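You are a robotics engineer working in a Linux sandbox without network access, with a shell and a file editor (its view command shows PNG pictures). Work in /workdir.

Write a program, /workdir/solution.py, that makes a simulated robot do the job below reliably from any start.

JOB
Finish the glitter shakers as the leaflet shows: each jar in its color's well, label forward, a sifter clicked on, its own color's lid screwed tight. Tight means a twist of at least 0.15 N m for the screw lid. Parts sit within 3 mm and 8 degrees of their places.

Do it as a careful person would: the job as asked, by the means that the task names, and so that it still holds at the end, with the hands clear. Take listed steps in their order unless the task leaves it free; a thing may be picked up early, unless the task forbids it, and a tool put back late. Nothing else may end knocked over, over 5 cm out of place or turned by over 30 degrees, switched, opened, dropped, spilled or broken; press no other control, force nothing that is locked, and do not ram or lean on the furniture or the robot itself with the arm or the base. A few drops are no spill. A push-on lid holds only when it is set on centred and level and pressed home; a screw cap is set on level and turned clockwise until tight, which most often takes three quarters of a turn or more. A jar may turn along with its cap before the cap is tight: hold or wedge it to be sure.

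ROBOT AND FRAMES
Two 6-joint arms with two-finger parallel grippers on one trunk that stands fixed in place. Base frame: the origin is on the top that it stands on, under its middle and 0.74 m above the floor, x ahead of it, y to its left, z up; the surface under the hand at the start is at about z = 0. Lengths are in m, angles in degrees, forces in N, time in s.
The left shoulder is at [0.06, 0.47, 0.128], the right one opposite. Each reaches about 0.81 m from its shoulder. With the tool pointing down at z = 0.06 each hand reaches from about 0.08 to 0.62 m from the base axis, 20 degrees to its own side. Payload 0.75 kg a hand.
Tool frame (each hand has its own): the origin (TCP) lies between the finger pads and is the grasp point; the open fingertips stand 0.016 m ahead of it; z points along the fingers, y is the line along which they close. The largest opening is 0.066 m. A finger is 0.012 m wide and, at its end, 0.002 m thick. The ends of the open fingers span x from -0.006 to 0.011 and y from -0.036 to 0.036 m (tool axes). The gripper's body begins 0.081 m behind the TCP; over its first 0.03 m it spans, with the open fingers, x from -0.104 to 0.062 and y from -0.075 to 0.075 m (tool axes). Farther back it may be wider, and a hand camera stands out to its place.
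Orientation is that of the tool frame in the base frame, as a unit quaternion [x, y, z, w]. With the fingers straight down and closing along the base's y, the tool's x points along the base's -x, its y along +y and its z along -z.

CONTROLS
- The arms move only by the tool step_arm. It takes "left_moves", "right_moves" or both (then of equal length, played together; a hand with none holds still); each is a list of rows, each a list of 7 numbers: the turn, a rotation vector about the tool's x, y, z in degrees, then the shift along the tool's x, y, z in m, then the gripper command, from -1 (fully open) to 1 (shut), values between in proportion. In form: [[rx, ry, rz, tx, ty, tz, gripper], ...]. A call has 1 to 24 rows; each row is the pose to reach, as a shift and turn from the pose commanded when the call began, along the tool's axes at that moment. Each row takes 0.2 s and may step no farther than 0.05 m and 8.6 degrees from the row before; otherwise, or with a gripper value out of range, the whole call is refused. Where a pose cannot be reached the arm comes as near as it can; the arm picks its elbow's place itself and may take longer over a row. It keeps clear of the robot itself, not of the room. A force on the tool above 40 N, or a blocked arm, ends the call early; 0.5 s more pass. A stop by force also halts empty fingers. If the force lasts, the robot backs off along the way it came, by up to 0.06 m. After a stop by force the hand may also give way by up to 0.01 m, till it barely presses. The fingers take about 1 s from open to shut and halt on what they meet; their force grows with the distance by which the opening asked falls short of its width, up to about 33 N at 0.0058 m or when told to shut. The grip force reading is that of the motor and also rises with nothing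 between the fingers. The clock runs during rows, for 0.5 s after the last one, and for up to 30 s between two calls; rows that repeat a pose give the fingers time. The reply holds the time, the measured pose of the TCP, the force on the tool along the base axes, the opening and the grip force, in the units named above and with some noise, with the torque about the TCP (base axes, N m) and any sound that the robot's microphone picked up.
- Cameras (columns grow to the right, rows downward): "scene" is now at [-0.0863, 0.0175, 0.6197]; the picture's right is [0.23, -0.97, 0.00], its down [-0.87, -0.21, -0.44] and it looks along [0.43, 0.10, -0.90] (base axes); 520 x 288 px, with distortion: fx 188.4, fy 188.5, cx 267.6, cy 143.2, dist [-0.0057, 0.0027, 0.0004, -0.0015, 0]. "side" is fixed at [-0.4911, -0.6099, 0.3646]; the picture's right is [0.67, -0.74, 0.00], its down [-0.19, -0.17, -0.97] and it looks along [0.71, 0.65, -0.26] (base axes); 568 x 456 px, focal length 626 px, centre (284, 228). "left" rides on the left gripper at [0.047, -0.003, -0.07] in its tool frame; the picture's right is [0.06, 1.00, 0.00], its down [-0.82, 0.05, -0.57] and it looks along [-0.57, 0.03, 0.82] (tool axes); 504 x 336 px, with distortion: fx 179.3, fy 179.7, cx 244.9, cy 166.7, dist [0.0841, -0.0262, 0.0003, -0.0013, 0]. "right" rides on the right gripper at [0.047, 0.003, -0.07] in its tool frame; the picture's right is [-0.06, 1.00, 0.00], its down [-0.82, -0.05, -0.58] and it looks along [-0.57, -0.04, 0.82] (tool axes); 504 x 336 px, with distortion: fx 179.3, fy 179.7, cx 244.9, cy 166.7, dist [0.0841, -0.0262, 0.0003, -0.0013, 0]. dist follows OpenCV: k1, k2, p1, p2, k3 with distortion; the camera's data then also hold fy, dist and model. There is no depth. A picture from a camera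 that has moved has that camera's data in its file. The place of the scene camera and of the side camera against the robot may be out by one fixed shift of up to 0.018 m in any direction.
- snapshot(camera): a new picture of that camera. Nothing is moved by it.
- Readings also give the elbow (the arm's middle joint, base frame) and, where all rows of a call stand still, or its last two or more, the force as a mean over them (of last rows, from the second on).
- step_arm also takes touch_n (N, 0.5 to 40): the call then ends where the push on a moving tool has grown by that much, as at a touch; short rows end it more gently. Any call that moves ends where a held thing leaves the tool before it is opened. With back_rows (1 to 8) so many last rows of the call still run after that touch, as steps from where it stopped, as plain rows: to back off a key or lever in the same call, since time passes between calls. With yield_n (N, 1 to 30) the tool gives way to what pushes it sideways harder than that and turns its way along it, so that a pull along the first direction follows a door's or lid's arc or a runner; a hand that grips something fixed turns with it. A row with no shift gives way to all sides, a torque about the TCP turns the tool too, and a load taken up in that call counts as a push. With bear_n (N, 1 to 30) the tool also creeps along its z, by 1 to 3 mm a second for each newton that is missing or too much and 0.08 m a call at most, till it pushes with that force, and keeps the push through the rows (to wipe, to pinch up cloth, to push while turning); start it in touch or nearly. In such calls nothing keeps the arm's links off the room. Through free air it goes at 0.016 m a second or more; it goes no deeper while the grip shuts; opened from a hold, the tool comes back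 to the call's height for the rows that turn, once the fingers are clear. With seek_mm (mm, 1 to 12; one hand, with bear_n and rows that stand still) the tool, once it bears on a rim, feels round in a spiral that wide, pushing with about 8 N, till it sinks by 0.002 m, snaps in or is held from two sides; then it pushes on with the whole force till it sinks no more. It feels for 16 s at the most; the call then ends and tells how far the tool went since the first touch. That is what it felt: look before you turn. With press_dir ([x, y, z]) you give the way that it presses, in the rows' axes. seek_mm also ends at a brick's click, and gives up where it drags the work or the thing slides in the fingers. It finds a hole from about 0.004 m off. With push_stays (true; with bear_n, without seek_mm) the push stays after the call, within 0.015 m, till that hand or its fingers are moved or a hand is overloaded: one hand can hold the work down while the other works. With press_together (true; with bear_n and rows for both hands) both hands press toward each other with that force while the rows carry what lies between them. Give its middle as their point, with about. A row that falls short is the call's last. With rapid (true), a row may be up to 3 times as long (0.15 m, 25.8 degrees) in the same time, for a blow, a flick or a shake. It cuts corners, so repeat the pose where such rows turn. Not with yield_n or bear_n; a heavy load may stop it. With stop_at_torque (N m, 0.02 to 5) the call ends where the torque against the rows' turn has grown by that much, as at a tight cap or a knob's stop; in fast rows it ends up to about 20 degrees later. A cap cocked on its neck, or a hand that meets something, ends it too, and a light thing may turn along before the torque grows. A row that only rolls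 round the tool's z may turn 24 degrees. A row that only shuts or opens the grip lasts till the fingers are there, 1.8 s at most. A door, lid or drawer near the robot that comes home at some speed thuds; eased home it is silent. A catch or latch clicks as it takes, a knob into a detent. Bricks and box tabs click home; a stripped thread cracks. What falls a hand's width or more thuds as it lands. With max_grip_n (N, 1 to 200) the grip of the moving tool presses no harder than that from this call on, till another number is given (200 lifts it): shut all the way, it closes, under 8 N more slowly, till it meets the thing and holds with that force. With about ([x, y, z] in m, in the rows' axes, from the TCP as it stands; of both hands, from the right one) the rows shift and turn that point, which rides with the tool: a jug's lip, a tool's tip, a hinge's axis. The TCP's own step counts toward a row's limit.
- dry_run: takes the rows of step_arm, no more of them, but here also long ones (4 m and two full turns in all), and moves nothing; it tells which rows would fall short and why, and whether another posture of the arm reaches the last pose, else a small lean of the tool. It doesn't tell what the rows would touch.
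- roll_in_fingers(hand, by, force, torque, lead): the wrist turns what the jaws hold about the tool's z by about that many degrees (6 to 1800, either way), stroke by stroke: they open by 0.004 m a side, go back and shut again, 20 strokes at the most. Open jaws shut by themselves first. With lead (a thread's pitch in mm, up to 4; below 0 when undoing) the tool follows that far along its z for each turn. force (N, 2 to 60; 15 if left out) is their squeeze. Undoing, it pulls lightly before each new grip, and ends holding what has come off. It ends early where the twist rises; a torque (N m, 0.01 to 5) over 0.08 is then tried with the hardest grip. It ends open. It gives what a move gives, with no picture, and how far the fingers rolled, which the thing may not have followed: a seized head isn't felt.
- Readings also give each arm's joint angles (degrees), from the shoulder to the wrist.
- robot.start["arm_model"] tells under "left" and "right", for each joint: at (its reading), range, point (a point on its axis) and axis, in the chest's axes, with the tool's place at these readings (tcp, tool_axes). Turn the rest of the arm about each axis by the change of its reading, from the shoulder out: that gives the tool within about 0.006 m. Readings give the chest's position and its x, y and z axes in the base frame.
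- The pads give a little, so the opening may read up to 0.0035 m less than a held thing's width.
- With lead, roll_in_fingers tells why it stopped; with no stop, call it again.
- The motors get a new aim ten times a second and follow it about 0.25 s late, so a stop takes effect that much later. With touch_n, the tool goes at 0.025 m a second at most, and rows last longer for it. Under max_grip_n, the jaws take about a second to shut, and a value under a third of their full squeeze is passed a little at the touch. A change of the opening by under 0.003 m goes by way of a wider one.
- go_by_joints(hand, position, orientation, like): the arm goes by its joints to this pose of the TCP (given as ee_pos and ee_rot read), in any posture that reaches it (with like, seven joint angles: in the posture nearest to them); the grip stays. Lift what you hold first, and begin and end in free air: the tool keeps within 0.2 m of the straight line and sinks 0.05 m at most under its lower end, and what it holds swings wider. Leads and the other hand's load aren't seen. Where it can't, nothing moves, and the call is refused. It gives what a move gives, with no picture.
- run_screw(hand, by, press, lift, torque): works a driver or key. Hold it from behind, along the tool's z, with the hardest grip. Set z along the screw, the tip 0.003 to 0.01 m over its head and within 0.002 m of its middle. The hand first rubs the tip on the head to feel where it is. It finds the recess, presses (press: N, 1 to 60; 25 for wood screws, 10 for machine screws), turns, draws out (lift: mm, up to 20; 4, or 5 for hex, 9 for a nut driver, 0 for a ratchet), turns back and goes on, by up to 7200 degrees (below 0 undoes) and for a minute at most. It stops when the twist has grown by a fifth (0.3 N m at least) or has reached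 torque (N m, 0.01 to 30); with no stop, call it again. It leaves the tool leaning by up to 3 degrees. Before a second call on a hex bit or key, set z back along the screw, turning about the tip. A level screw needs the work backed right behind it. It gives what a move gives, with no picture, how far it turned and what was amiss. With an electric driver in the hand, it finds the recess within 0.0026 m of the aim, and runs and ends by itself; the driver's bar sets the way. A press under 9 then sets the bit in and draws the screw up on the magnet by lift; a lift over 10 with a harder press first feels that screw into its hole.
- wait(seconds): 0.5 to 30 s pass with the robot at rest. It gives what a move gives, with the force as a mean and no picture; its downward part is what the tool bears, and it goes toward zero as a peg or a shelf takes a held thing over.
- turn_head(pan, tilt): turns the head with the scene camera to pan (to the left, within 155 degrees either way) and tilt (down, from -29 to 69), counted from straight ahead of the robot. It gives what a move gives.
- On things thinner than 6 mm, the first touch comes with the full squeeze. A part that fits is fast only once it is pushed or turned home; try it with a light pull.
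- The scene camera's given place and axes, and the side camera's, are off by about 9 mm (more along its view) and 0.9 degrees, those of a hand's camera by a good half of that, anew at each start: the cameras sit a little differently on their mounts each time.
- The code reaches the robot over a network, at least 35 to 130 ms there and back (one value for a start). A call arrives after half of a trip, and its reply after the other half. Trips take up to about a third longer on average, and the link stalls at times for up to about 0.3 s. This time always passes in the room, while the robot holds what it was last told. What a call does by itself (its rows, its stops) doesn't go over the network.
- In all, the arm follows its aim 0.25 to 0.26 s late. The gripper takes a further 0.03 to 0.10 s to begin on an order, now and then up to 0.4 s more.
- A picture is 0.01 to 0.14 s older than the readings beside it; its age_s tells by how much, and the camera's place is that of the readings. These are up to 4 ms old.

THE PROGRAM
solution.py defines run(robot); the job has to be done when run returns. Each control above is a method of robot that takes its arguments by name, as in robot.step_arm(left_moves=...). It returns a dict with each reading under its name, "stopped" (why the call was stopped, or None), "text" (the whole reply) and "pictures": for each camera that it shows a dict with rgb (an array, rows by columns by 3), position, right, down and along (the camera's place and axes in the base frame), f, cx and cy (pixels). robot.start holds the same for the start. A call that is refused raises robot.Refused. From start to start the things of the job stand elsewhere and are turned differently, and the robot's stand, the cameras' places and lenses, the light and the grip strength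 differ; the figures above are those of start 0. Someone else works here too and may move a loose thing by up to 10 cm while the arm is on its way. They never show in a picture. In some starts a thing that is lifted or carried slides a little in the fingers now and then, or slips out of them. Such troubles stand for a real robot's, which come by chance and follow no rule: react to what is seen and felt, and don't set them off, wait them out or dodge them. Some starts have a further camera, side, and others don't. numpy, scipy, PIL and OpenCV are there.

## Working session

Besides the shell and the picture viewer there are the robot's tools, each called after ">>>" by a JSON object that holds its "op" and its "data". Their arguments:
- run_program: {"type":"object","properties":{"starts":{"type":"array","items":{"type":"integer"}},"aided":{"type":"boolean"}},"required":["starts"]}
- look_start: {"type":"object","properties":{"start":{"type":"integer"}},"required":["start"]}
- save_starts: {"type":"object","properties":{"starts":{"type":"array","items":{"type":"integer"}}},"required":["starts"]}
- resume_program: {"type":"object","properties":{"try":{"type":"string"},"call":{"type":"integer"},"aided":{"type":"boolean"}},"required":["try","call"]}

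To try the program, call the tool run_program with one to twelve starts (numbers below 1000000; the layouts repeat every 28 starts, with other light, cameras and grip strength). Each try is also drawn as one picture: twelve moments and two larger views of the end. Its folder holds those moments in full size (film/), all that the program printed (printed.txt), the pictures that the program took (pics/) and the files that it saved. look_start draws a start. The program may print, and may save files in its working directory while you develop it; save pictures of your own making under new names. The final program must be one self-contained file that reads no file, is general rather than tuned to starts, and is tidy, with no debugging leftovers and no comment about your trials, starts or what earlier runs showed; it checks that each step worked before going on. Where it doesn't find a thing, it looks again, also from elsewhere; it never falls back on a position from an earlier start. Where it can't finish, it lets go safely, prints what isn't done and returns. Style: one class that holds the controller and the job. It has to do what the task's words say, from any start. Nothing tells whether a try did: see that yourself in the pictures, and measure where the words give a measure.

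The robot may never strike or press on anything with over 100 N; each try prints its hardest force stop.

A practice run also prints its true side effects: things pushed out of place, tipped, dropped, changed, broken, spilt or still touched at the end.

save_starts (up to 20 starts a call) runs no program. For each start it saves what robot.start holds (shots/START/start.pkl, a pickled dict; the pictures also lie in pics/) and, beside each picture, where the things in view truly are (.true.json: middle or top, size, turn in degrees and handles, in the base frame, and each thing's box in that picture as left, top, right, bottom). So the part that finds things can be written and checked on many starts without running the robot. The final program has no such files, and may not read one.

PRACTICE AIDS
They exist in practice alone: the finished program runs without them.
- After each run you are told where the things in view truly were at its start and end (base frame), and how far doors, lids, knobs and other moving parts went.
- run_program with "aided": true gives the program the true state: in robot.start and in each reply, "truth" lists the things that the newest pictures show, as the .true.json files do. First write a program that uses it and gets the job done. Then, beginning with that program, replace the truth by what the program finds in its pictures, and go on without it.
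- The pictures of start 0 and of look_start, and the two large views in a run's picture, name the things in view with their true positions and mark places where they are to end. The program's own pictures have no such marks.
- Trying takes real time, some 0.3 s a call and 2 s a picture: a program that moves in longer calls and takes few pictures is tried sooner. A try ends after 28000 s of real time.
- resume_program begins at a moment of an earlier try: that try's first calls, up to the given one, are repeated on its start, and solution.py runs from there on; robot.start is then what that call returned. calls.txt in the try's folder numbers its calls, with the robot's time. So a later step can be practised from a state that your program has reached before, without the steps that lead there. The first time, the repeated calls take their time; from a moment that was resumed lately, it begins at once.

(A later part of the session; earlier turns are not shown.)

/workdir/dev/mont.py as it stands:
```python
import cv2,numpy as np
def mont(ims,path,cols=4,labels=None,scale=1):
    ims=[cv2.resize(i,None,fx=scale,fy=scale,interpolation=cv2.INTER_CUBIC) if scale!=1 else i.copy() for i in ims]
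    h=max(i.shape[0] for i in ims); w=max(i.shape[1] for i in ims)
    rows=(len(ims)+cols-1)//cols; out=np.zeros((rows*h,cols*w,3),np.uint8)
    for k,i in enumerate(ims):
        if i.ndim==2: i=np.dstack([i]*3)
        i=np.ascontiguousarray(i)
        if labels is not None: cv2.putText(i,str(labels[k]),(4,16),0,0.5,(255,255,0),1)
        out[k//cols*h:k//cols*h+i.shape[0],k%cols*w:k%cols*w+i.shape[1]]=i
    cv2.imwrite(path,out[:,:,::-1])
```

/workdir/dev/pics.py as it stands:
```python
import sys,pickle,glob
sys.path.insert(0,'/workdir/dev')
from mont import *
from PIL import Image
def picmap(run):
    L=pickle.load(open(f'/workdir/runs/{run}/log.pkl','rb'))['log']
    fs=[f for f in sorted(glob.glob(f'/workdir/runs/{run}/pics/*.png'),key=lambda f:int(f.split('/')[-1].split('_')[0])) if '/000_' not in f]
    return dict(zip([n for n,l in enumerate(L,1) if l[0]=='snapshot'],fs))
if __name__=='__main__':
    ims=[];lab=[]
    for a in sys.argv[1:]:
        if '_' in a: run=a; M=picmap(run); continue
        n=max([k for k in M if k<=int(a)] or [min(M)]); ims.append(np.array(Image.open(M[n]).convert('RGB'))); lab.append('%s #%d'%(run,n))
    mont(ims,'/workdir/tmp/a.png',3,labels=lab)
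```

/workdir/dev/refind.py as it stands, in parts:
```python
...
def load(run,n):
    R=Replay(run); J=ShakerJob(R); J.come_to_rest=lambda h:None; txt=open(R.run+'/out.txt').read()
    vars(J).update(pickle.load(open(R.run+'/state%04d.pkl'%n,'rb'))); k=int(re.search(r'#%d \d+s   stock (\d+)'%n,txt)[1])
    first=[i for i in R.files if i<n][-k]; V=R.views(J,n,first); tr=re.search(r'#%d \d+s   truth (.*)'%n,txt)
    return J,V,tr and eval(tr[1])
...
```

```bash
cd /workdir; for s in 244 300; do echo == $s; cut -c1-230 runs/022_start$s/out.txt | grep -v '^  File\|^    ' | head -90; done
```

```text
== 244
#136 177s survey [True, True] cad(191,147) tra(366,-235) tra(361,362) lea(627,57) jarpi(308,396) jarpu(407,17) jargr(421,301) lidgr(277,-211) lidwh(559,-237) sif(222,-192) sif(163,49) sif(466,-75) sif(469,27) lidpu(292,-48) lidpi(
#136 177s TAKE sif right for 0 gap 54 h 2.5 pitch 0 [ 222.25 -191.86    4.28]
#142 208s   locate sif True 0.88 [-0.24  0.19 -0.07] z 4.2
#142 208s   locate tra True 0.95 [ 1.1   0.55 -0.01] z 0.0
#142 208s   locate lidgr True 0.99 [-0.25 -0.12 -0.01] z 3.7
#146 212s   lower [12.25  1.  ] off [-0.03  0.12  1.61] Fz 0.6 
#150 217s   shut True 34.8 gf 32
#158 224s   lower [7. 0.] off [-0.23 -0.03  0.61] Fz 1.0 
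Trying again, as a sifter sticks on a tray's rim.
#160 225s TROUBLE a sifter sticks on a tray's rim
#180 252s   locate cad True 0.94 [-0.33  0.07 -0.07] z 0.0
#180 252s   locate tra True 0.99 [-1.36  0.09  0.  ] z 0.0
#180 252s   stock 4 jarpi(308,396) jarpu(407,17) jargr(421,301) lidgr(277,-211) lidwh(559,-237) sif(222,-192) sifno(163,50) sifno(466,-75) sifno(469,27) lidpu(292,-48) lidpi(223,-106) jarwh(414,172)
#180 252s TAKE sif right for 0 gap 54 h 2.5 pitch 0 [ 222.27 -192.14    4.23]
#186 270s   locate sif True 0.91 [-0.57 -0.15 -0.12] z 4.1
#186 270s   locate tra True 0.99 [ 1.35  0.19 -0.01] z -0.0
#186 270s   locate lidgr True 0.99 [-0.17 -0.17  0.12] z 3.9
#191 275s   lower [12.25  1.  ] off [-0.41 -0.74  2.  ] Fz 0.7 
#195 279s   shut True 34.8 gf 34
#200 294s   uf left sif ([0.222, -0.192, 0.01], 1, [0.005, 0.016]) tray ([0.365, -0.235, 0.005], 0, -90.0) FR [-0.2  0.5  0. ] FL [0.5 0.2 4.5] z 22.8 zl 18.7 gap 34.8 
#201 295s   uf left sif ([0.223, -0.192, 0.01], 1, [0.005, 0.016]) tray ([0.366, -0.236, 0.005], 0, -90.0) FR [ 0.3 -0.3  0. ] FL [-0.1  0.7  6.9] z 23.2 zl 18.5 gap 34.8 
#202 296s   uf left sif ([0.223, -0.193, 0.01], 1, [0.005, 0.016]) tray ([0.366, -0.237, 0.005], 0, -91.0) FR [ 1.3 -2.1  0.7] FL [-0.6  1.9  8. ] z 23.1 zl 18.3 gap 34.8 
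#203 297s   uf left sif ([0.224, -0.193, 0.01], 1, [0.005, 0.015]) tray ([0.366, -0.239, 0.005], 0, -91.0) FR [ 0.7 -1.2  0.1] FL [-1.   2.2 10.6] z 23.1 zl 18.3 gap 34.8 
#204 298s   uf left sif ([0.224, -0.194, 0.01], 1, [0.005, 0.015]) tray ([0.367, -0.24, 0.005], 0, -91.0) FR [ 2.1 -3.2 -0.7] FL [-1.9  5.2 14.1] z 22.6 zl 17.9 gap 34.8 
#205 298s   uf left sif ([0.225, -0.195, 0.01], 1, [0.005, 0.015]) tray ([0.367, -0.241, 0.005], 0, -92.0) FR [ 1.1 -3.4  0.5] FL [-2.7  6.4 16.7] z 22.5 zl 17.6 gap 34.8 
#206 299s   uf left sif ([0.225, -0.195, 0.01], 1, [0.005, 0.015]) tray ([0.367, -0.243, 0.005], 0, -92.0) FR [ 1.2 -3.   0.4] FL [-2.2  7.4 17.9] z 22.6 zl 17.8 gap 34.8 
#207 300s   uf left sif ([0.226, -0.195, 0.01], 1, [0.005, 0.015]) tray ([0.367, -0.244, 0.005], 0, -92.0) FR [ 0.7 -4.3 -0.4] FL [-3.2  7.2 19.9] z 22.6 zl 17.7 gap 34.8 
#207 300s   uf right sif ([0.226, -0.195, 0.01], 1, [0.005, 0.015]) tray ([0.367, -0.244, 0.005], 0, -92.0) FR [ 0.7 -4.3 -0.4] FL [-3.2  7.2 19.9] z 22.6 zl 17.7 gap 34.8 
#209 302s   uf right sif ([0.226, -0.197, 0.01], 1, [0.005, 0.015]) tray ([0.367, -0.245, 0.005], 0, -92.0) FR [  2.2  -1.5 -10.3] FL [-2.3  4.6 19.4] z 22.8 zl 17.8 gap 34.8 
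#211 304s   uf right sif ([0.225, -0.197, 0.01], 1, [0.005, 0.016]) tray ([0.367, -0.245, 0.005], 0, -92.0) FR [  2.5  -0.5 -12. ] FL [-1.9  5.3 18.5] z 23.0 zl 18.2 gap 34.8 
#212 312s   uf right sif ([0.225, -0.197, 0.011], 1, [0.006, 0.017]) tray ([0.366, -0.246, 0.005], 0, -92.0) FR [  2.4  -1.6 -11.5] FL [-2.1  5.2 19.7] z 23.8 zl 17.9 gap 34.8 
#213 321s   uf right sif ([0.224, -0.197, 0.012], 1, [0.006, 0.017]) tray ([0.366, -0.246, 0.005], 0, -92.0) FR [  1.   -1.6 -11.7] FL [-0.5  3.4 19.1] z 24.2 zl 18.0 gap 34.8 
#214 330s   uf right sif ([0.224, -0.197, 0.012], 1, [0.007, 0.017]) tray ([0.366, -0.247, 0.005], 0, -92.0) FR [  1.8  -1.  -10.7] FL [-0.7  2.8 19.2] z 24.4 zl 18.0 gap 34.8 
#216 332s   uf right sif ([0.224, -0.198, 0.013], 2, [0.007, 0.018]) tray ([0.366, -0.247, 0.006], 0, -92.0) FR [ -0.1  -1.3 -12.3] FL [-0.8  1.6 19.4] z 25.4 zl 18.3 gap 34.8 
#217 340s   uf right sif ([0.225, -0.198, 0.013], 2, [0.008, 0.019]) tray ([0.366, -0.247, 0.006], 0, -92.0) FR [  1.2  -1.5 -11.3] FL [ 0.9  1.9 19.4] z 26.0 zl 18.4 gap 34.8 
#218 349s   uf right sif ([0.225, -0.198, 0.014], 2, [0.008, 0.019]) tray ([0.366, -0.247, 0.006], 0, -92.0) FR [ -0.5  -0.3 -11.6] FL [-0.2  1.3 19.7] z 26.4 zl 18.4 gap 34.8 
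#219 357s   uf right sif ([0.225, -0.198, 0.014], 2, [0.008, 0.02]) tray ([0.366, -0.247, 0.006], 0, -92.0) FR [  1.    0.4 -12. ] FL [-0.3  0.8 19.6] z 26.7 zl 18.3 gap 34.8 
#220 366s   uf right sif ([0.225, -0.198, 0.013], 4, [0.006, 0.019]) tray ([0.366, -0.247, 0.005], 0, -93.0) FR [ 0.  -1.3 -5.9] FL [ 1.   0.9 18.4] z 27.3 zl 17.7 gap 34.8 
#222 368s   uf right sif ([0.225, -0.198, 0.013], 4, [0.006, 0.019]) tray ([0.366, -0.247, 0.005], 0, -93.0) FR [ 0.5 -2.1 -4.8] FL [-0.1  1.9 18.8] z 27.9 zl 17.7 gap 34.8 
#224 370s   uf right sif ([0.224, -0.196, 0.012], 8, [0.005, 0.019]) tray ([0.365, -0.248, 0.005], 0, -93.0) FR [-0.3 -0.5 -1.3] FL [ 0.3  0.4 17.6] z 37.5 zl 17.5 gap 18.1 
   #225 stopped: stopped (right hand): the held thing left the tool; the commanded pose is now the measured one
Trying again, as the right arm was stopped: stopped (right hand): the held thing left the tool; the commanded pose is now the measured one.
#225 370s TROUBLE the right arm was stopped: stopped (right hand): the held thing left the tool; the commanded pose is now the measured one
#243 396s   locate cad True 0.93 [ 0.17  0.42 -0.01] z -0.0
#243 396s   locate tra True 0.83 [  1.04 -12.91  -0.01] z -0.0
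#243 396s   forget sif
#243 396s   stock 4 jarpi(308,397) jarpu(406,18) jargr(421,302) lidgr(277,-212) lidwh(559,-236) sifno(164,50) sifno(466,-74) sifno(469,28) lidpu(292,-48) lidpi(223,-106) jarwh(414,172) sif(226,-203)
#243 396s TAKE sif right for 0 gap 54 h 2.5 pitch 0 [ 226.44 -202.95    4.49]
#248 408s   locate sif True 0.77 [ 0.73 -1.16 -0.89] z 3.6
#248 408s   locate tra True 0.86 [ 1.65 -0.08  0.01] z -0.0
#248 408s   locate lidgr False 0.24 [0. 0. 0.] z 4.3
REFUSED 251 go_by_joints it found no way there; nothing moved
REFUSED 253 go_by_joints it found no way there; nothing moved
#254 412s   lower [12.25  1.  ] off [ 0.03 -0.58  0.04] Fz 0.8 
REFUSED 255 go_by_joints it found no way there; nothing moved
REFUSED 258 go_by_joints it found no way there; nothing moved
REFUSED 261 go_by_joints it found no way there; nothing moved
REFUSED 266 go_by_joints it found no way there; nothing moved
REFUSED 270 go_by_joints it found no way there; nothing moved
REFUSED 275 go_by_joints it found no way there; nothing moved
#277 430s   shut True 33.9 gf 33
#284 436s DELIVER 0
#284 436s STAND sif [120. -30.   0.]
#288 442s   load  [-2.66 -0.29 -5.81]
#293 447s   lower [26. 18. 10.  4. -2.] off [-3.86  2.35 32.46] Fz 10.6 
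Trying again, as something is in the way of the sifter.
#293 447s TROUBLE something is in the way of the sifter
   #296 stopped: stopped in row 15 (right hand): the held thing left the tool; the commanded pose is now the measured one
Trying again, as the sifter slipped out of the fingers.
#296 454s TROUBLE the sifter slipped out of the fingers
#297 455s   forget sif
#314 477s   locate cad True 0.96 [-0.33 -0.93  0.03] z 0.0
#314 477s   forget lidpi
#314 477s   stock 4 jarpi(308,397) jarpu(406,18) jargr(421,302) lidgr(277,-212) lidwh(559,-236) sifno(163,50) sifno(466,-74) sifno(469,28) lidpu(292,-48) jarwh(414,172) lidpi(310,-152)
Trying again, as the right arm fell short on its way.
#315 484s TROUBLE the right arm fell short on its way
Traceback (most recent call last):
SystemError: too many troubles
== 300
#137 175s survey [True, True] cad(190,148) tra(365,-234) tra(360,363) lea(627,58) jarpi(307,397) jarpu(406,17) jargr(420,302) lidgr(276,-210) lidwh(558,-236) sif(162,50) sif(222,-191) sif(465,-75) sif(468,28) lidpi(222,-105) lidpu
#137 175s TAKE sif right for 0 gap 54 h 2.5 pitch 0 [ 221.7  -191.3     4.23]
#143 205s   locate sif True 0.94 [-0.02  0.05  0.18] z 4.4
#143 205s   locate tra False None [0. 0. 0.] z -0.1
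#143 205s   locate lidgr True 0.99 [0.38 0.18 0.05] z 3.9
#147 209s   lower [12.25  1.  ] off [ 0.39 -0.14  0.86] Fz 1.8 
#151 213s   shut True 34.7 gf 32
#158 218s   lower [7. 0.] off [ 0.17 -0.26  0.29] Fz 2.0 
Trying again, as a sifter sticks on a tray's rim.
#160 220s TROUBLE a sifter sticks on a tray's rim
#178 244s   locate cad True 0.95 [ 0.26  0.05 -0.07] z -0.0
#178 244s   locate tra True 0.99 [-0.11  0.69  0.08] z -0.0
#178 244s   stock 4 jarpi(307,397) jarpu(407,19) jargr(420,301) lidgr(277,-210) lidwh(558,-237) sifno(162,51) sif(222,-192) sifno(465,-75) sifno(468,28) lidpi(222,-105) lidpu(291,-47) jarwh(413,173)
#178 244s TAKE sif right for 0 gap 54 h 2.5 pitch 0 [ 221.89 -191.77    4.12]
#183 261s   locate sif True 0.92 [-0.21  0.06  0.61] z 4.7
#183 261s   locate tra False None [0. 0. 0.] z -0.0
#183 261s   locate lidgr True 0.99 [0.05 0.17 0.16] z 3.8
#187 265s   lower [12.25  1.  ] off [0.29 0.25 2.08] Fz 1.2 
#200 278s   shut True 34.7 gf 31
REFUSED 205 go_by_joints it found no way there; nothing moved
#206 292s   uf left sif ([0.222, -0.193, 0.01], 1, [0.005, 0.015]) tray ([0.365, -0.235, 0.005], 0, -90.0) FR [0.4 0.1 0.2] FL [0.1 0.1 5.3] z 23.5 zl 18.5 gap 34.7 
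#207 293s   uf left sif ([0.223, -0.193, 0.01], 1, [0.005, 0.015]) tray ([0.366, -0.237, 0.005], 0, -90.0) FR [ 0.6 -2.3 -0.3] FL [ 0.9  0.2 10.8] z 23.5 zl 18.2 gap 34.7 
#208 294s   uf left sif ([0.223, -0.193, 0.01], 1, [0.005, 0.015]) tray ([0.366, -0.237, 0.005], 0, -90.0) FR [ 0.4 -1.1  1.2] FL [-2.2  3.7  9.4] z 23.5 zl 18.2 gap 34.7 
#209 295s   uf left sif ([0.223, -0.194, 0.01], 1, [0.005, 0.015]) tray ([0.366, -0.239, 0.005], 0, -91.0) FR [ 0.7 -2.1  0.2] FL [-0.5  2.5 12.1] z 23.5 zl 17.9 gap 34.7 
#210 296s   uf left sif ([0.223, -0.194, 0.01], 1, [0.005, 0.015]) tray ([0.366, -0.239, 0.005], 0, -91.0) FR [ 1.  -1.8 -0.3] FL [-3.1  7.9 14.8] z 23.5 zl 17.8 gap 34.7 
#211 296s   uf left sif ([0.224, -0.195, 0.01], 1, [0.005, 0.015]) tray ([0.367, -0.242, 0.005], 0, -92.0) FR [ 1.4 -3.5  0.9] FL [-1.7  4.7 16.7] z 23.5 zl 17.8 gap 34.7 
#212 297s   uf left sif ([0.225, -0.195, 0.01], 1, [0.005, 0.015]) tray ([0.367, -0.242, 0.005], 0, -92.0) FR [ 1.2 -3.4  2. ] FL [-2.6  6.2 18. ] z 23.4 zl 17.7 gap 34.7 
#213 298s   uf left sif ([0.225, -0.196, 0.01], 1, [0.005, 0.015]) tray ([0.367, -0.244, 0.005], 0, -92.0) FR [ 0.8 -3.9  1. ] FL [-3.5  7.7 20. ] z 23.5 zl 17.5 gap 34.7 
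#213 298s   uf right sif ([0.225, -0.196, 0.01], 1, [0.005, 0.015]) tray ([0.367, -0.244, 0.005], 0, -92.0) FR [ 0.8 -3.9  1. ] FL [-3.5  7.7 20. ] z 23.5 zl 17.5 gap 34.7 
#215 300s   uf right sif ([0.225, -0.197, 0.01], 1, [0.005, 0.015]) tray ([0.367, -0.246, 0.005], 0, -92.0) FR [  2.   -1.2 -10.5] FL [-0.6  2.1 18.8] z 23.7 zl 17.4 gap 34.7 
#217 302s   uf right sif ([0.225, -0.198, 0.01], 1, [0.005, 0.016]) tray ([0.367, -0.246, 0.005], 0, -92.0) FR [  1.1  -1.2 -11.3] FL [-0.5  1.6 20.3] z 23.7 zl 17.5 gap 34.7 
#218 310s   uf right sif ([0.225, -0.198, 0.011], 1, [0.006, 0.016]) tray ([0.367, -0.246, 0.005], 0, -92.0) FR [  0.5  -0.8 -11.5] FL [-0.7  1.8 19.4] z 24.3 zl 17.6 gap 34.7 
#219 319s   uf right sif ([0.225, -0.198, 0.011], 1, [0.006, 0.017]) tray ([0.367, -0.246, 0.005], 0, -92.0) FR [ -0.4  -1.6 -11.9] FL [ 0.3  1.4 20.1] z 24.6 zl 17.5 gap 34.7 
#220 327s   uf right sif ([0.225, -0.197, 0.011], 1, [0.006, 0.017]) tray ([0.367, -0.246, 0.005], 0, -92.0) FR [  0.2  -0.9 -11.1] FL [-0.2  2.2 20. ] z 25.0 zl 17.5 gap 34.7 
#222 329s   uf right sif ([0.225, -0.198, 0.012], 2, [0.006, 0.017]) tray ([0.366, -0.246, 0.005], 0, -92.0) FR [  1.9   0.3 -12.4] FL [ 0.5  1.2 20. ] z 25.3 zl 17.6 gap 34.7 
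#223 338s   uf right sif ([0.225, -0.198, 0.013], 2, [0.007, 0.018]) tray ([0.366, -0.247, 0.005], 0, -92.0) FR [  1.1   0.6 -11.3] FL [-0.3  1.5 17.4] z 26.1 zl 17.9 gap 34.7 
#224 346s   uf right sif ([0.225, -0.198, 0.013], 2, [0.007, 0.019]) tray ([0.366, -0.247, 0.006], 0, -92.0) FR [  0.7  -0.8 -12.7] FL [-0.4  2.  18.5] z 26.5 zl 17.9 gap 34.7 
#225 355s   uf right sif ([0.225, -0.198, 0.013], 2, [0.008, 0.019]) tray ([0.366, -0.247, 0.005], 0, -92.0) FR [  0.5  -0.4 -11.6] FL [-0.4  1.8 18.6] z 26.9 zl 17.8 gap 34.7 
#226 364s   uf right sif ([0.225, -0.197, 0.013], 3, [0.007, 0.019]) tray ([0.366, -0.247, 0.005], 0, -92.0) FR [ 0.1 -1.2 -7.4] FL [-1.5  4.3 17.1] z 27.6 zl 17.4 gap 34.7 
#228 365s   uf right sif ([0.224, -0.198, 0.013], 3, [0.007, 0.019]) tray ([0.366, -0.247, 0.005], 0, -92.0) FR [ 1.5 -1.7 -7.5] FL [-1.6  4.3 17.7] z 28.1 zl 17.4 gap 34.7 
#230 367s   uf right sif ([0.225, -0.197, 0.013], 3, [0.007, 0.019]) tray ([0.366, -0.247, 0.005], 0, -92.0) FR [ 2.  -0.9 -7.1] FL [-1.4  3.4 17.5] z 29.3 zl 17.4 gap 34.7 
#232 369s   uf right sif ([0.225, -0.198, 0.014], 8, [0.006, 0.023]) tray ([0.366, -0.247, 0.005], 0, -92.0) FR [ 1.4 -1.5 -3.9] FL [-1.6  2.3 18. ] z 32.4 zl 17.4 gap 35.0 
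#234 371s   uf right sif ([0.223, -0.194, 0.012], 12, [0.003, 0.02]) tray ([0.365, -0.247, 0.005], 0, -92.0) FR [ 0.   0.7 -0.7] FL [-0.4  2.1 17.5] z 38.9 zl 17.2 gap 0.0 
   #235 stopped: stopped (right hand): the held thing left the tool; the commanded pose is now the measured one
Trying again, as the right arm was stopped: stopped (right hand): the held thing left the tool; the commanded pose is now the measured one.
#235 372s TROUBLE the right arm was stopped: stopped (right hand): the held thing left the tool; the commanded pose is now the measured one
#253 396s   locate cad True 0.94 [-0.4   0.48 -0.  ] z -0.0
#253 396s   locate tra True 0.73 [  0.5  -10.58  -0.  ] z -0.0
#253 396s   stock 4 jarpi(307,397) jarpu(407,19) jargr(420,302) lidgr(280,-219) lidwh(558,-236) sifno(162,51) sif(227,-196) sifno(466,-75) sifno(468,28) lidpi(222,-105) lidpu(291,-47) jarwh(413,173)
#253 396s TAKE sif right for 0 gap 54 h 2.5 pitch 22 [ 227.24 -196.28    5.48]
#259 416s   locate sif True 0.83 [12.88 -2.07 -0.51] z 5.0
#259 416s   locate tra False None [0. 0. 0.] z -0.0
#259 416s   locate lidgr True 0.99 [ 3.43 -0.19 -0.06] z 3.8
#259 416s TAKE sif right for 0 gap 54 h 2.5 pitch 0 [ 239.49 -198.54    5.08]
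#263 426s   locate sif True 0.87 [ 5.29 -0.23  0.63] z 5.7
#263 426s   locate tra True 0.60 [ 2.58 -0.16  0.05] z 0.0
#263 426s   locate lidgr True 0.98 [-0.28  0.08 -0.01] z 3.6
#267 430s   lower [12.25  1.  ] off [ 0.31 -0.84  2.34] Fz 1.2 
#273 436s   shut True 35.0 gf 31
Trying again, as the left hand finds no clear way.
#274 437s TROUBLE the left hand finds no clear way
#294 462s   locate cad True 0.94 [-0.09 -0.02 -0.01] z -0.0
#294 462s   locate tra True 0.71 [ 1.16 -1.49 -0.04] z -0.0
#294 462s   stock 4 jarpi(307,397) jarpu(407,19) jargr(420,302) lidgr(284,-219) lidwh(558,-236) sifno(163,50) sif(245,-198) sifno(465,-74) sifno(468,28) lidpi(222,-105) lidpu(291,-47) jarwh(413,173)
#294 462s TAKE sif right for 0 gap 54 h 2.5 pitch 0 [ 245.31 -197.58    4.75]
#300 478s   locate sif True 0.82 [-0.55 -0.11  1.08] z 5.8
#300 478s   locate tra True 0.93 [ 1.13 -1.42  0.04] z 0.0
#300 478s   locate lidgr True 0.98 [-0.6   0.04 -0.04] z 3.6
#305 484s   lower [12.25  1.  ] off [-0.14 -1.15  1.46] Fz 1.8 
#309 488s   shut True 34.7 gf 31
Trying again, as the left hand finds no clear way.
#310 488s TROUBLE the left hand finds no clear way
#329 512s   locate cad True 0.93 [-0.32  0.61  0.02] z -0.0
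#329 512s   locate tra True 0.98 [-0.13  0.06 -0.04] z -0.0
#329 512s   stock 4 jarpi(307,397) jarpu(407,19) jargr(419,302) lidgr(283,-219) lidwh(558,-236) sifno(162,52) sif(245,-196) sifno(465,-74) sifno(468,28) lidpi(222,-105) lidpu(291,-47) jarwh(413,173)
#329 512s TAKE sif left for 0 gap 54 h 2.5 pitch 34 [ 244.83 -196.28    5.13]
#338 535s   locate sif False 0.55 [0. 0. 0.] z 5.1
Trying again, as the sifter isn't where it was.
#338 535s TROUBLE the sifter isn't where it was
Traceback (most recent call last):
SystemError: too many troubles
```

```bash
cd /workdir && ls runs | grep '^019\|^020\|^018'; for d in runs/019_*; do echo == $d; cut -c1-200 $d/out.txt | grep 'pull\|later\|shut' | head -16; done
```

```text
018_start20
018_start48
019_start20
019_start48
020_start20
020_start48
020_start76
== runs/019_start20
#159 222s   shut True 34.5 gf 33
#159 222s shut sif ([0.222, -0.19, 0.01], 1, 0.0, [0.005, 0.015]) tray ([0.365, -0.234, 0.005], 0, -90.0) F [-0.2  0.6  0.4] FL [-0.1  0.1 -0.6] z 21.2 zl 251.1 gap 34.5 
#187 260s pull 2 sif ([0.223, -0.193, 0.01], 1, -1.0, [0.005, 0.015]) tray ([0.366, -0.239, 0.005], 0, -91.0) F [ 4.7  1.6 -9.2] FL [-1.6  3.6 19.2] z 21.1 zl 21.7 gap 34.3 
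#192 266s pull 4 sif ([0.222, -0.195, 0.01], 1, -1.0, [0.005, 0.016]) tray ([0.365, -0.241, 0.005], 0, -91.0) F [  0.1   2.  -11.1] FL [-1.   1.8 20.5] z 21.6 zl 21.8 gap 34.3 
#196 271s pull 6 sif ([0.222, -0.195, 0.01], 1, -1.0, [0.005, 0.016]) tray ([0.364, -0.241, 0.005], 0, -91.0) F [  1.1   1.5 -14.6] FL [-0.6  1.8 21.3] z 21.8 zl 21.5 gap 34.3 
#200 276s pull 8 sif ([0.222, -0.196, 0.011], 1, -1.0, [0.005, 0.016]) tray ([0.364, -0.241, 0.005], 0, -91.0) F [  2.1   2.7 -15.6] FL [-0.4  1.7 20.4] z 22.1 zl 21.5 gap 34.3 
#204 281s pull 10 sif ([0.219, -0.198, 0.011], 1, -1.0, [0.006, 0.016]) tray ([0.362, -0.243, 0.005], 0, -91.0) F [  2.    1.5 -17. ] FL [-0.5  1.3 20.2] z 22.5 zl 21.5 gap 34.3 
#208 286s pull 12 sif ([0.219, -0.199, 0.011], 1, -1.0, [0.006, 0.017]) tray ([0.362, -0.244, 0.005], 0, -91.0) F [  1.6   1.9 -18.7] FL [-0.9  1.3 20.1] z 22.9 zl 21.8 gap 34.3 
#211 290s pull 14 sif ([0.218, -0.2, 0.012], 2, -1.0, [0.006, 0.017]) tray ([0.361, -0.245, 0.005], 0, -91.0) F [  1.2   2.6 -18.7] FL [-0.2  1.4 21. ] z 23.5 zl 21.8 gap 34.3 
#216 297s pull 16 sif ([0.218, -0.2, 0.013], 2, -1.0, [0.007, 0.019]) tray ([0.36, -0.245, 0.006], 1, -91.0) F [  2.1   1.9 -18.4] FL [-0.4  0.7 21.5] z 24.7 zl 22.2 gap 34.3 
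#224 308s pull 18 sif ([0.22, -0.198, 0.013], 2, -2.0, [0.007, 0.018]) tray ([0.362, -0.246, 0.005], 0, -92.0) F [ -0.9   0.  -17. ] FL [-1.4  0.5 21.1] z 31.0 zl 21.6 gap 33.8 
#227 312s pull 21 sif ([0.219, -0.2, 0.013], 2, -2.0, [0.007, 0.019]) tray ([0.361, -0.248, 0.005], 0, -92.0) F [  1.2   1.2 -18.4] FL [-0.8  0.5 21.8] z 31.4 zl 21.7 gap 33.8 
#228 333s later sif ([0.208, -0.194, 0.011], 23, 19.0, [-0.002, 0.025]) tray ([0.36, -0.247, 0.005], 0, -92.0) F [-0.1  0.5 -1.8] FL [-0.1  0.2 20.2] z 43.5 zl 21.8 gap 0.0 
== runs/019_start48
#156 212s   shut True 34.3 gf 33
#156 212s shut sif ([0.222, -0.191, 0.01], 1, 0.0, [0.005, 0.015]) tray ([0.366, -0.235, 0.005], 0, -90.0) F [ 0.2 -0.9  0.8] FL [ 0.1 -0.9 -0.2] z 20.2 zl 251.7 gap 34.3 
#185 250s pull 2 sif ([0.225, -0.194, 0.01], 1, -2.0, [0.005, 0.015]) tray ([0.367, -0.242, 0.005], 0, -92.0) F [ 2.6  0.8 -9. ] FL [-0.7  3.7 19.9] z 20.4 zl 21.7 gap 34.3 
#189 254s pull 4 sif ([0.224, -0.195, 0.01], 1, -2.0, [0.005, 0.015]) tray ([0.367, -0.242, 0.005], 0, -92.0) F [ 1.8  4.9 -8.7] FL [-0.4  1.8 19.5] z 20.6 zl 21.5 gap 34.3 
#193 259s pull 6 sif ([0.223, -0.198, 0.01], 1, -1.0, [0.005, 0.016]) tray ([0.366, -0.244, 0.005], 0, -91.0) F [ -0.1   1.8 -12.5] FL [ 0.   2.2 20. ] z 21.1 zl 21.7 gap 34.3 
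#197 263s pull 8 sif ([0.223, -0.198, 0.011], 1, -1.0, [0.005, 0.016]) tray ([0.366, -0.244, 0.005], 0, -91.0) F [  1.    1.8 -16.2] FL [-1.   1.9 20.3] z 21.2 zl 21.7 gap 34.3 
#201 268s pull 10 sif ([0.222, -0.199, 0.011], 1, -1.0, [0.006, 0.016]) tray ([0.365, -0.245, 0.005], 0, -91.0) F [  0.7   0.6 -17.7] FL [-0.3  1.2 20.7] z 21.8 zl 21.8 gap 34.3 
#205 272s pull 12 sif ([0.222, -0.199, 0.011], 1, -1.0, [0.006, 0.017]) tray ([0.364, -0.246, 0.005], 0, -91.0) F [  0.9   2.1 -18.5] FL [-0.4  0.6 20.3] z 22.2 zl 21.9 gap 34.3 
#209 277s pull 14 sif ([0.221, -0.201, 0.012], 1, -1.0, [0.007, 0.017]) tray ([0.364, -0.247, 0.006], 0, -91.0) F [  1.7   2.7 -18.8] FL [-1.2  0.8 21.1] z 22.6 zl 22.1 gap 34.3 
#213 281s pull 16 sif ([0.22, -0.202, 0.013], 2, -1.0, [0.007, 0.019]) tray ([0.363, -0.248, 0.007], 1, -91.0) F [  1.    1.5 -20.7] FL [ 0.   0.8 22.3] z 23.9 zl 22.6 gap 34.3 
#217 286s pull 18 sif ([0.22, -0.202, 0.014], 3, -1.0, [0.008, 0.02]) tray ([0.362, -0.248, 0.008], 2, -91.0) F [  1.8   0.6 -20.3] FL [-0.5  2.6 22.4] z 24.7 zl 23.0 gap 34.3 
#221 290s pull 21 sif ([0.22, -0.203, 0.015], 4, -2.0, [0.008, 0.021]) tray ([0.362, -0.249, 0.009], 2, -91.0) F [  1.5   0.5 -16.2] FL [-0.7  2.4 21.5] z 27.7 zl 23.3 gap 34.3 
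#222 311s later sif ([0.214, -0.199, 0.013], 28, -1.0, [0.0, 0.026]) tray ([0.361, -0.251, 0.005], 0, -94.0) F [ 0.3  0.  -1.7] FL [ 1.   0.7 21.6] z 42.1 zl 21.7 gap 0.0 
```

```bash
cd /workdir && cut -c1-200 runs/022_start272/out.txt | grep -v '^  File\|^    ' | sed -n 18,100p | grep -v 'locate\|stock\|uf left'
```

```text
#201 280s   lower [12.25  1.  ] off [-0.19  0.07  2.  ] Fz 0.9 
#205 284s   shut True 34.8 gf 33
#216 303s   uf right sif ([0.225, -0.196, 0.01], 1, [0.005, 0.015]) tray ([0.367, -0.243, 0.005], 0, -92.0) FR [ 2.1 -4.2  0. ] FL [-3.9  9.1 18.1] z 23.1 zl 17.3 gap 34.8 
#218 305s   uf right sif ([0.225, -0.197, 0.01], 1, [0.005, 0.015]) tray ([0.367, -0.244, 0.005], 0, -92.0) FR [ 2.4 -2.  -9.6] FL [-1.7  4.2 17.9] z 23.3 zl 17.2 gap 34.8 
#220 307s   uf right sif ([0.225, -0.198, 0.01], 1, [0.005, 0.016]) tray ([0.368, -0.245, 0.005], 0, -92.0) FR [  0.5   0.4 -10.7] FL [-1.8  3.5 16.4] z 23.3 zl 17.4 gap 34.8 
#222 309s   uf right sif ([0.225, -0.199, 0.011], 2, [0.006, 0.017]) tray ([0.367, -0.246, 0.005], 0, -91.0) FR [  1.9   0.2 -11.8] FL [-1.3  2.9 17.9] z 24.4 zl 17.8 gap 34.8 
#223 318s   uf right sif ([0.225, -0.199, 0.012], 2, [0.007, 0.018]) tray ([0.367, -0.246, 0.006], 0, -92.0) FR [  1.1   0.1 -10.4] FL [-1.4  3.8 18.2] z 25.5 zl 18.3 gap 34.8 
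#225 320s   uf right sif ([0.225, -0.199, 0.013], 2, [0.007, 0.018]) tray ([0.367, -0.246, 0.006], 0, -92.0) FR [  1.7  -0.7 -12.3] FL [-1.1  3.9 18.1] z 26.0 zl 18.5 gap 34.8 
#226 328s   uf right sif ([0.225, -0.199, 0.014], 2, [0.009, 0.02]) tray ([0.367, -0.246, 0.007], 1, -92.0) FR [  1.   -0.9 -10.7] FL [-0.7  2.2 17.9] z 27.0 zl 19.0 gap 34.8 
#228 330s   uf right sif ([0.225, -0.199, 0.015], 2, [0.009, 0.02]) tray ([0.367, -0.247, 0.007], 1, -92.0) FR [  1.5  -0.5 -12.8] FL [-0.6  2.3 17.8] z 27.4 zl 19.2 gap 34.8 
#229 339s   uf right sif ([0.225, -0.199, 0.016], 2, [0.01, 0.021]) tray ([0.367, -0.247, 0.007], 1, -92.0) FR [  0.5  -1.3 -12.1] FL [-0.6  2.4 18.1] z 28.9 zl 19.5 gap 34.8 
#230 347s   uf right sif ([0.225, -0.199, 0.017], 2, [0.011, 0.022]) tray ([0.367, -0.247, 0.007], 1, -92.0) FR [ -0.1  -1.8 -12.2] FL [-0.2  1.6 17.9] z 29.8 zl 19.8 gap 34.8 
REFUSED 232 go_by_joints it found no way there; nothing moved
Trying again, as the part still sticks on the tray's rim.
#236 362s TROUBLE the part still sticks on the tray's rim
#253 385s TAKE sif right for 0 gap 54 h 2.5 pitch 22 [ 223.78 -198.19    4.28]
#262 408s   lower [12.25  1.  ] off [ 0.73 -0.08  1.78] Fz 1.2 
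#266 412s   shut True 33.9 gf 33
REFUSED 272 go_by_joints it found no way there; nothing moved
REFUSED 274 go_by_joints it found no way there; nothing moved
REFUSED 276 go_by_joints it found no way there; nothing moved
REFUSED 278 go_by_joints it found no way there; nothing moved
REFUSED 280 go_by_joints it found no way there; nothing moved
REFUSED 282 go_by_joints it found no way there; nothing moved
REFUSED 284 go_by_joints it found no way there; nothing moved
#285 432s   uf right sif ([0.225, -0.199, 0.011], 1, [0.005, 0.016]) tray ([0.367, -0.247, 0.005], 0, -92.0) FR [-0.1  0.1 -0.5] FL [ 0.2  3.8 18.1] z 22.0 zl 21.6 gap 33.9 
REFUSED 286 go_by_joints it found no way there; nothing moved
#288 434s   uf right sif ([0.225, -0.199, 0.011], 2, [0.005, 0.016]) tray ([0.367, -0.247, 0.005], 0, -92.0) FR [ 2.5  2.7 -8.1] FL [-0.6  1.9 19.2] z 22.3 zl 21.9 gap 33.9 
REFUSED 289 go_by_joints it found no way there; nothing moved
#291 436s   uf right sif ([0.224, -0.2, 0.011], 1, [0.005, 0.016]) tray ([0.366, -0.248, 0.005], 0, -92.0) FR [  1.9   3.4 -11.6] FL [-0.7  1.4 18.7] z 22.5 zl 21.9 gap 33.9 
REFUSED 292 go_by_joints it found no way there; nothing moved
#294 438s   uf right sif ([0.224, -0.201, 0.011], 2, [0.005, 0.016]) tray ([0.366, -0.248, 0.005], 0, -92.0) FR [  2.8   4.  -12.6] FL [-0.6  1.3 18.7] z 22.5 zl 21.7 gap 33.9 
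#295 447s   uf right sif ([0.223, -0.201, 0.011], 2, [0.006, 0.017]) tray ([0.366, -0.249, 0.005], 0, -92.0) FR [  1.9   3.  -12.7] FL [-1.3  0.  18.5] z 22.8 zl 22.0 gap 33.9 
#296 455s   uf right sif ([0.223, -0.202, 0.012], 2, [0.006, 0.017]) tray ([0.365, -0.249, 0.005], 0, -92.0) FR [  0.7   1.4 -11.6] FL [ 0.3  0.6 19.4] z 23.2 zl 22.0 gap 33.9 
REFUSED 297 go_by_joints it found no way there; nothing moved
#299 457s   uf right sif ([0.223, -0.202, 0.012], 2, [0.006, 0.017]) tray ([0.365, -0.249, 0.005], 0, -92.0) FR [  2.    3.5 -14.2] FL [-0.9  0.5 18.6] z 23.2 zl 22.0 gap 33.9 
#300 466s   uf right sif ([0.223, -0.203, 0.012], 2, [0.007, 0.018]) tray ([0.365, -0.25, 0.005], 0, -92.0) FR [  1.1   1.8 -14.2] FL [-0.2 -0.7 18.7] z 23.9 zl 22.0 gap 33.9 
#301 474s   uf right sif ([0.223, -0.203, 0.013], 2, [0.007, 0.018]) tray ([0.365, -0.25, 0.005], 0, -92.0) FR [  1.4   1.4 -14. ] FL [ 0.2 -0.5 18.7] z 24.4 zl 21.9 gap 33.9 
#302 483s   uf right sif ([0.224, -0.202, 0.014], 6, [0.006, 0.021]) tray ([0.365, -0.251, 0.005], 0, -92.0) FR [ 2.1  1.1 -4.2] FL [-1.1  0.3 19.3] z 28.0 zl 21.8 gap 34.1 
REFUSED 303 go_by_joints it found no way there; nothing moved
#305 485s   uf right sif ([0.225, -0.202, 0.015], 8, [0.007, 0.023]) tray ([0.366, -0.251, 0.005], 0, -92.0) FR [ 3.2 -1.1 -4.8] FL [-1.4  0.6 19. ] z 30.0 zl 21.8 gap 34.1 
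REFUSED 306 go_by_joints it found no way there; nothing moved
#308 487s   uf right sif ([0.225, -0.203, 0.015], 9, [0.007, 0.023]) tray ([0.366, -0.251, 0.005], 0, -92.0) FR [ 1.8 -0.7 -3.9] FL [-0.3  0.2 19.5] z 31.9 zl 22.0 gap 33.9 
#310 489s   uf right sif ([0.225, -0.202, 0.017], 13, [0.007, 0.026]) tray ([0.366, -0.252, 0.005], 0, -92.0) FR [ -7.8   3.4 -13.5] FL [-0.8  3.  29.4] z 34.3 zl 22.0 gap 34.1 
   #311 stopped: stopped (right hand): the held thing left the tool; the commanded pose is now the measured one
Trying again, as the right arm was stopped: stopped (right hand): the held thing left the tool; the commanded pose is now the measured one.
#311 489s TROUBLE the right arm was stopped: stopped (right hand): the held thing left the tool; the commanded pose is now the measured one
REFUSED 313 go_by_joints it found no way there; nothing moved
#333 515s   forget lidgr
#333 515s   forget sif
#333 515s TAKE sif right for 0 gap 54 h 2.5 pitch 0 [ 236.19 -220.62    4.05]
REFUSED 339 go_by_joints it found no way there; nothing moved
REFUSED 344 go_by_joints it found no way there; nothing moved
REFUSED 348 go_by_joints it found no way there; nothing moved
REFUSED 351 go_by_joints it found no way there; nothing moved
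REFUSED 353 go_by_joints it found no way there; nothing moved
REFUSED 357 go_by_joints it found no way there; nothing moved
REFUSED 361 go_by_joints it found no way there; nothing moved
```

```bash
cd /workdir && export OMP_NUM_THREADS=1 && python3 dev/pics.py 022_start244 157 248 284 022_start300 259 300 338 && ls runs/022_start244 && cat dev/refind.py dev/mc.py
```

```text
calls.txt
film
film.png
log.pkl
out.txt
pics
printed.txt
solution.py
state0136.pkl
state0180.pkl
state0243.pkl
"""RUN N: repeat the part search on the views before state N and print the candidates."""
import sys,re,glob,time; sys.path.insert(0,'/workdir/dev')
from lib import *; from replay import *
def load(run,n):
    R=Replay(run); J=ShakerJob(R); J.come_to_rest=lambda h:None; txt=open(R.run+'/out.txt').read()
    vars(J).update(pickle.load(open(R.run+'/state%04d.pkl'%n,'rb'))); k=int(re.search(r'#%d \d+s   stock (\d+)'%n,txt)[1])
    first=[i for i in R.files if i<n][-k]; V=R.views(J,n,first); tr=re.search(r'#%d \d+s   truth (.*)'%n,txt)
    return J,V,tr and eval(tr[1])
if __name__=='__main__':
  for run,n,*drop in (a.split(':') for a in sys.argv[1:]):
    J,V,tr=load(run,int(n)); print(run,n,len(V),tr)
    for p in J.loose_parts():
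        if p.tip==ON_SIDE: J.forget(p)
    c=np.mean([v.place for v in V],0)[:2]; t0=time.process_time()
    T=[J.examine(V,t) for t in J.candidates(V,TABLE if len(V)>5 else np.clip(c+np.array([[-.25],[.25]]),*TABLE),True) if J.room_for(t)]
    for t in sorted(T,key=lambda t:-t.merit)[:4]: print('    ',t.kind,t.tip,middle_of(t).round(3),'merit %.2f seen %.2f'%(t.merit,t.seen),J.room_for(t))
    print('    %.0fs'%(time.process_time()-t0))
"""Monte Carlo of the planning for dropped parts."""
import sys; exec(open('/workdir/dev/plantest.py').read().split("if __name__=='__main__':\n    for lay")[0])
def fallen(J,part,tip,rng,well):
    a,b=part.place[:2],J.seat_of('jar',well)[:2]
    while True:
        spot=np.r_[a+(b-a)*rng.uniform(0,1.05)+rng.normal(size=2)*.055,0]; yaw=rng.uniform(-np.pi,np.pi); best=None
        ob=[s for t in J.resting_things([part]) if t.kind!='tray' for s in solids_of(t)]+J.heaps+robot_solids(); B=part_balls(part.kind)
        for r in np.arange(0,.07,.003):
            for ang in rng.permutation(16)*np.pi/8:
                t=resting(part.kind,tip,spot+r*heading(ang),yaw); pts=B[:,:3]@axes_of(t).T+t.place
                if (distance_to(ob,pts)-B[:,3]).min()>0:
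                    t=resting(part.kind,tip,J.floor_under(t),yaw); J.set_place(part,t.place,yaw,tip); return r
if __name__=='__main__':
    kind,tip,n0,n1=sys.argv[1],int(sys.argv[2]),int(sys.argv[3]),int(sys.argv[4]); ok=0
    for n in range(n0,n1):
        rng=np.random.default_rng(n); J=model(n%28); t0=time.process_time()
        for k in KINDS[:KINDS.index(kind)+1]:
            P=J.of_kind(k); w=rng.integers(4)
            for i in range(4):
                p=next(p for p in P if p.seat is None and p.colour in(None,COLOURS[i]))
                if k==kind and i==w: part=p; p.seat=9
                elif k!=kind or rng.random()<.5: p.seat=i; p.home=True; J.set_place(p,J.seat_of(k,i),J.caddy.yaw)
                else: p.seat=9
            for p in P:
                if p.seat==9: p.seat=None; p.caught=p is not part
        r=fallen(J,part,tip,rng,w); at=middle_of(part)
        J.open_tasks=lambda:(kind,[w]) if not part.home and J.tries[kind,w]<14 else None
        import io,contextlib
        with contextlib.redirect_stdout(io.StringIO()): J.work()
        ok+=part.home
        if not part.home or '-v' in sys.argv: print(n,part.home,at.round(3),'yaw %.0f'%(part.yaw/DEG),'pushed' if r else '','%.0fs'%(time.process_time()-t0),' '.join(J.log),flush=True)
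    print(kind,tip,ok,'of',n1-n0)
```

View /workdir/tmp/a.png

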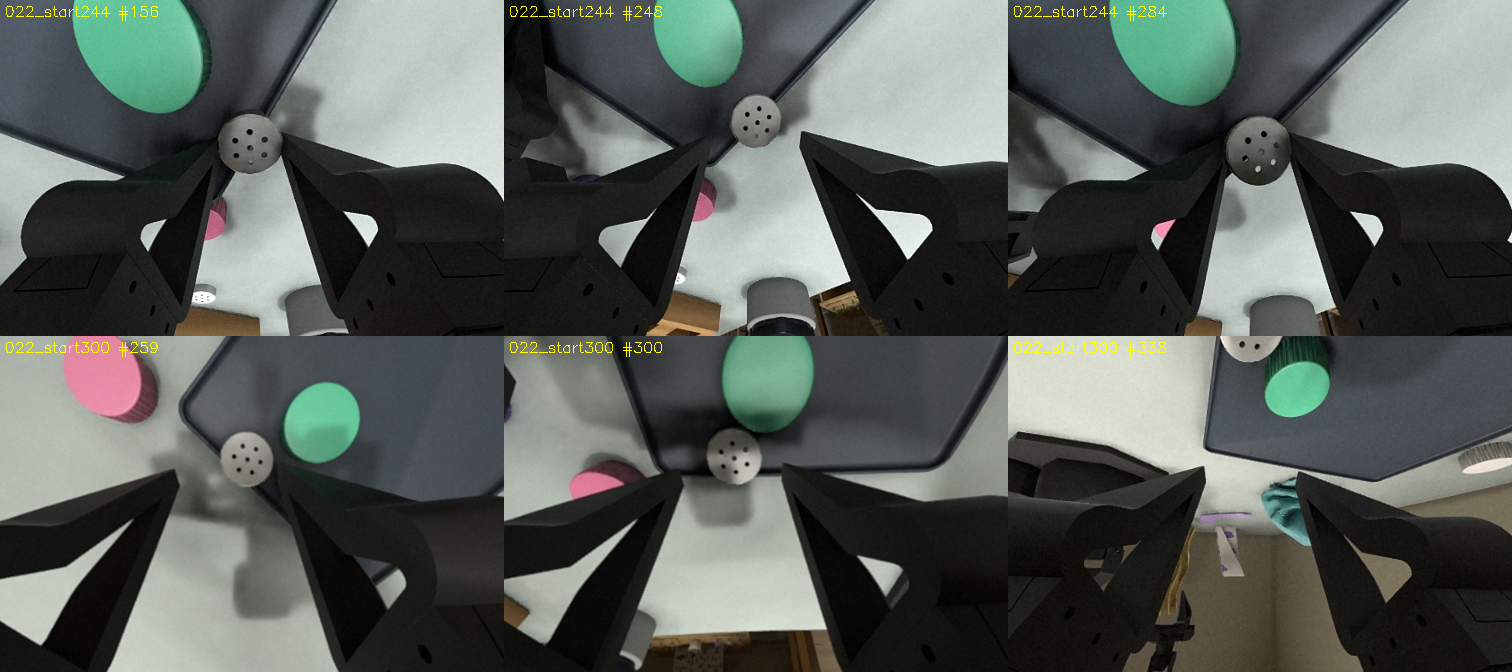

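```bash
cd /workdir && export OMP_NUM_THREADS=1 && python3 - <<'E'
import pickle,numpy as np
np.set_printoptions(precision=3,suppress=True)
L=pickle.load(open('runs/022_start300/log.pkl','rb'))['log']
for n in range(329,338):
    c,k,r=L[n]
    if isinstance(r,str): print(n+1,c,r); continue
    print(n+1,c,[(a,len(b)) for a,b in k.items() if 'moves' in a],r.get('left_ee_pos'),r.get('left_joint angles'),r.get('right_ee_pos'),[l for l in r.get('text','').splitlines() if 'reach' in l or 'short' in l])
E
cat dev/replay.py
```

```text
330 step_arm [('left_moves', 1)] [0.3569, -0.1816, 0.0352] [65.7, 58.4, 0.0, 41.3, -1.4, 38.3, 90.7] [0.2019, -0.1747, 0.1889] []
331 step_arm [('right_moves', 23)] [0.3568, -0.1815, 0.0353] [65.7, 58.4, 0.0, 41.3, -1.3, 38.4, 90.6] [0.1586, -0.7485, 0.2502] []
332 step_arm [('left_moves', 23)] [0.2409, -0.2057, 0.1064] [75.3, 51.5, 0.0, 40.1, -1.3, 48.6, -1.8] [0.1586, -0.7487, 0.2512] []
333 wait [] [0.241, -0.2056, 0.1053] [75.3, 51.5, 0.0, 40.3, -1.3, 48.5, -1.8] [0.1585, -0.7486, 0.2513] []
334 wait [] [0.241, -0.2056, 0.1048] [75.3, 51.5, 0.0, 40.3, -1.3, 48.5, -1.8] [0.1585, -0.7486, 0.2515] []
335 wait [] [0.2409, -0.2054, 0.1041] [75.3, 51.6, 0.0, 40.3, -1.3, 48.5, -1.8] [0.1585, -0.7486, 0.2517] []
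336 wait [] [0.2409, -0.2053, 0.1037] [75.3, 51.6, 0.0, 40.4, -1.3, 48.4, -1.8] [0.1585, -0.7486, 0.2519] []
337 wait [] [0.2411, -0.2054, 0.1036] [75.3, 51.6, 0.0, 40.4, -1.3, 48.4, -1.8] [0.1584, -0.7486, 0.252] []
338 snapshot [] None None None []
"""Offline robot that replays a run's log; pictures come from its folder."""
import pickle,glob,json,sys
import numpy as np
from PIL import Image
def load_pic(f):
    d=json.load(open(f[:-4]+'.json')); d['rgb']=np.array(Image.open(f).convert('RGB')); return d
class Refused(Exception): pass
class Replay:
    Refused=Refused
    def __init__(s,run):
        run=glob.glob(f'/workdir/runs/{run}')[0]; s.run=run
        s.L=pickle.load(open(f'{run}/log.pkl','rb')); s.log=s.L['log']; s.n=0
        fs=[f for f in sorted(glob.glob(f'{run}/pics/*.png'),key=lambda f:int(f.split('/')[-1].split('_')[0])) if '/000_' not in f]
        s.files=dict(zip([n for n,l in enumerate(s.log) if l[0]=='snapshot'],fs))
        s.start=dict(s.L['start']); s.start['pictures']={h:load_pic(f'{run}/pics/000_{h}.png') for h in('left','right','scene')}
    def reply(s,n):
        name,k,r=s.log[n]; r=dict(r)
        if name=='snapshot': r['pictures']={k['camera']:load_pic(s.files[n])}
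        return r
    def snapshot(s,camera): return s.reply(s.n)
    def views(s,J,upto=10**9,first=0):
        out=[]
        for n,(name,k,r) in enumerate(s.log[:upto]):
            if isinstance(r,str): continue
            if 'left_ee_pos' in r: J.state=r
            if name=='snapshot' and n>=first: s.n=n; v=J.picture(k['camera']); v.n=n+1; out.append(v)
        return out
    def truth(s):
        T={}
        lay=int(s.run.split('start')[-1])%28
        srcs=[json.load(open(f)) for f in glob.glob(f'/workdir/shots/{lay}/pics/*.true.json')]
        srcs=[j['things'] if isinstance(j,dict) else j for j in srcs]+[r.get('truth') or [] for _,_,r in s.log[:58] if not isinstance(r,str)]
        for j in srcs:
            for t in j:
                if 'size' in t and not any(k[0]==t['name'] and np.linalg.norm(np.array(k[1])-t['centre'])<.01 for k in T): T[(t['name'],tuple(t['centre']))]=t
        return list(T.values())
```

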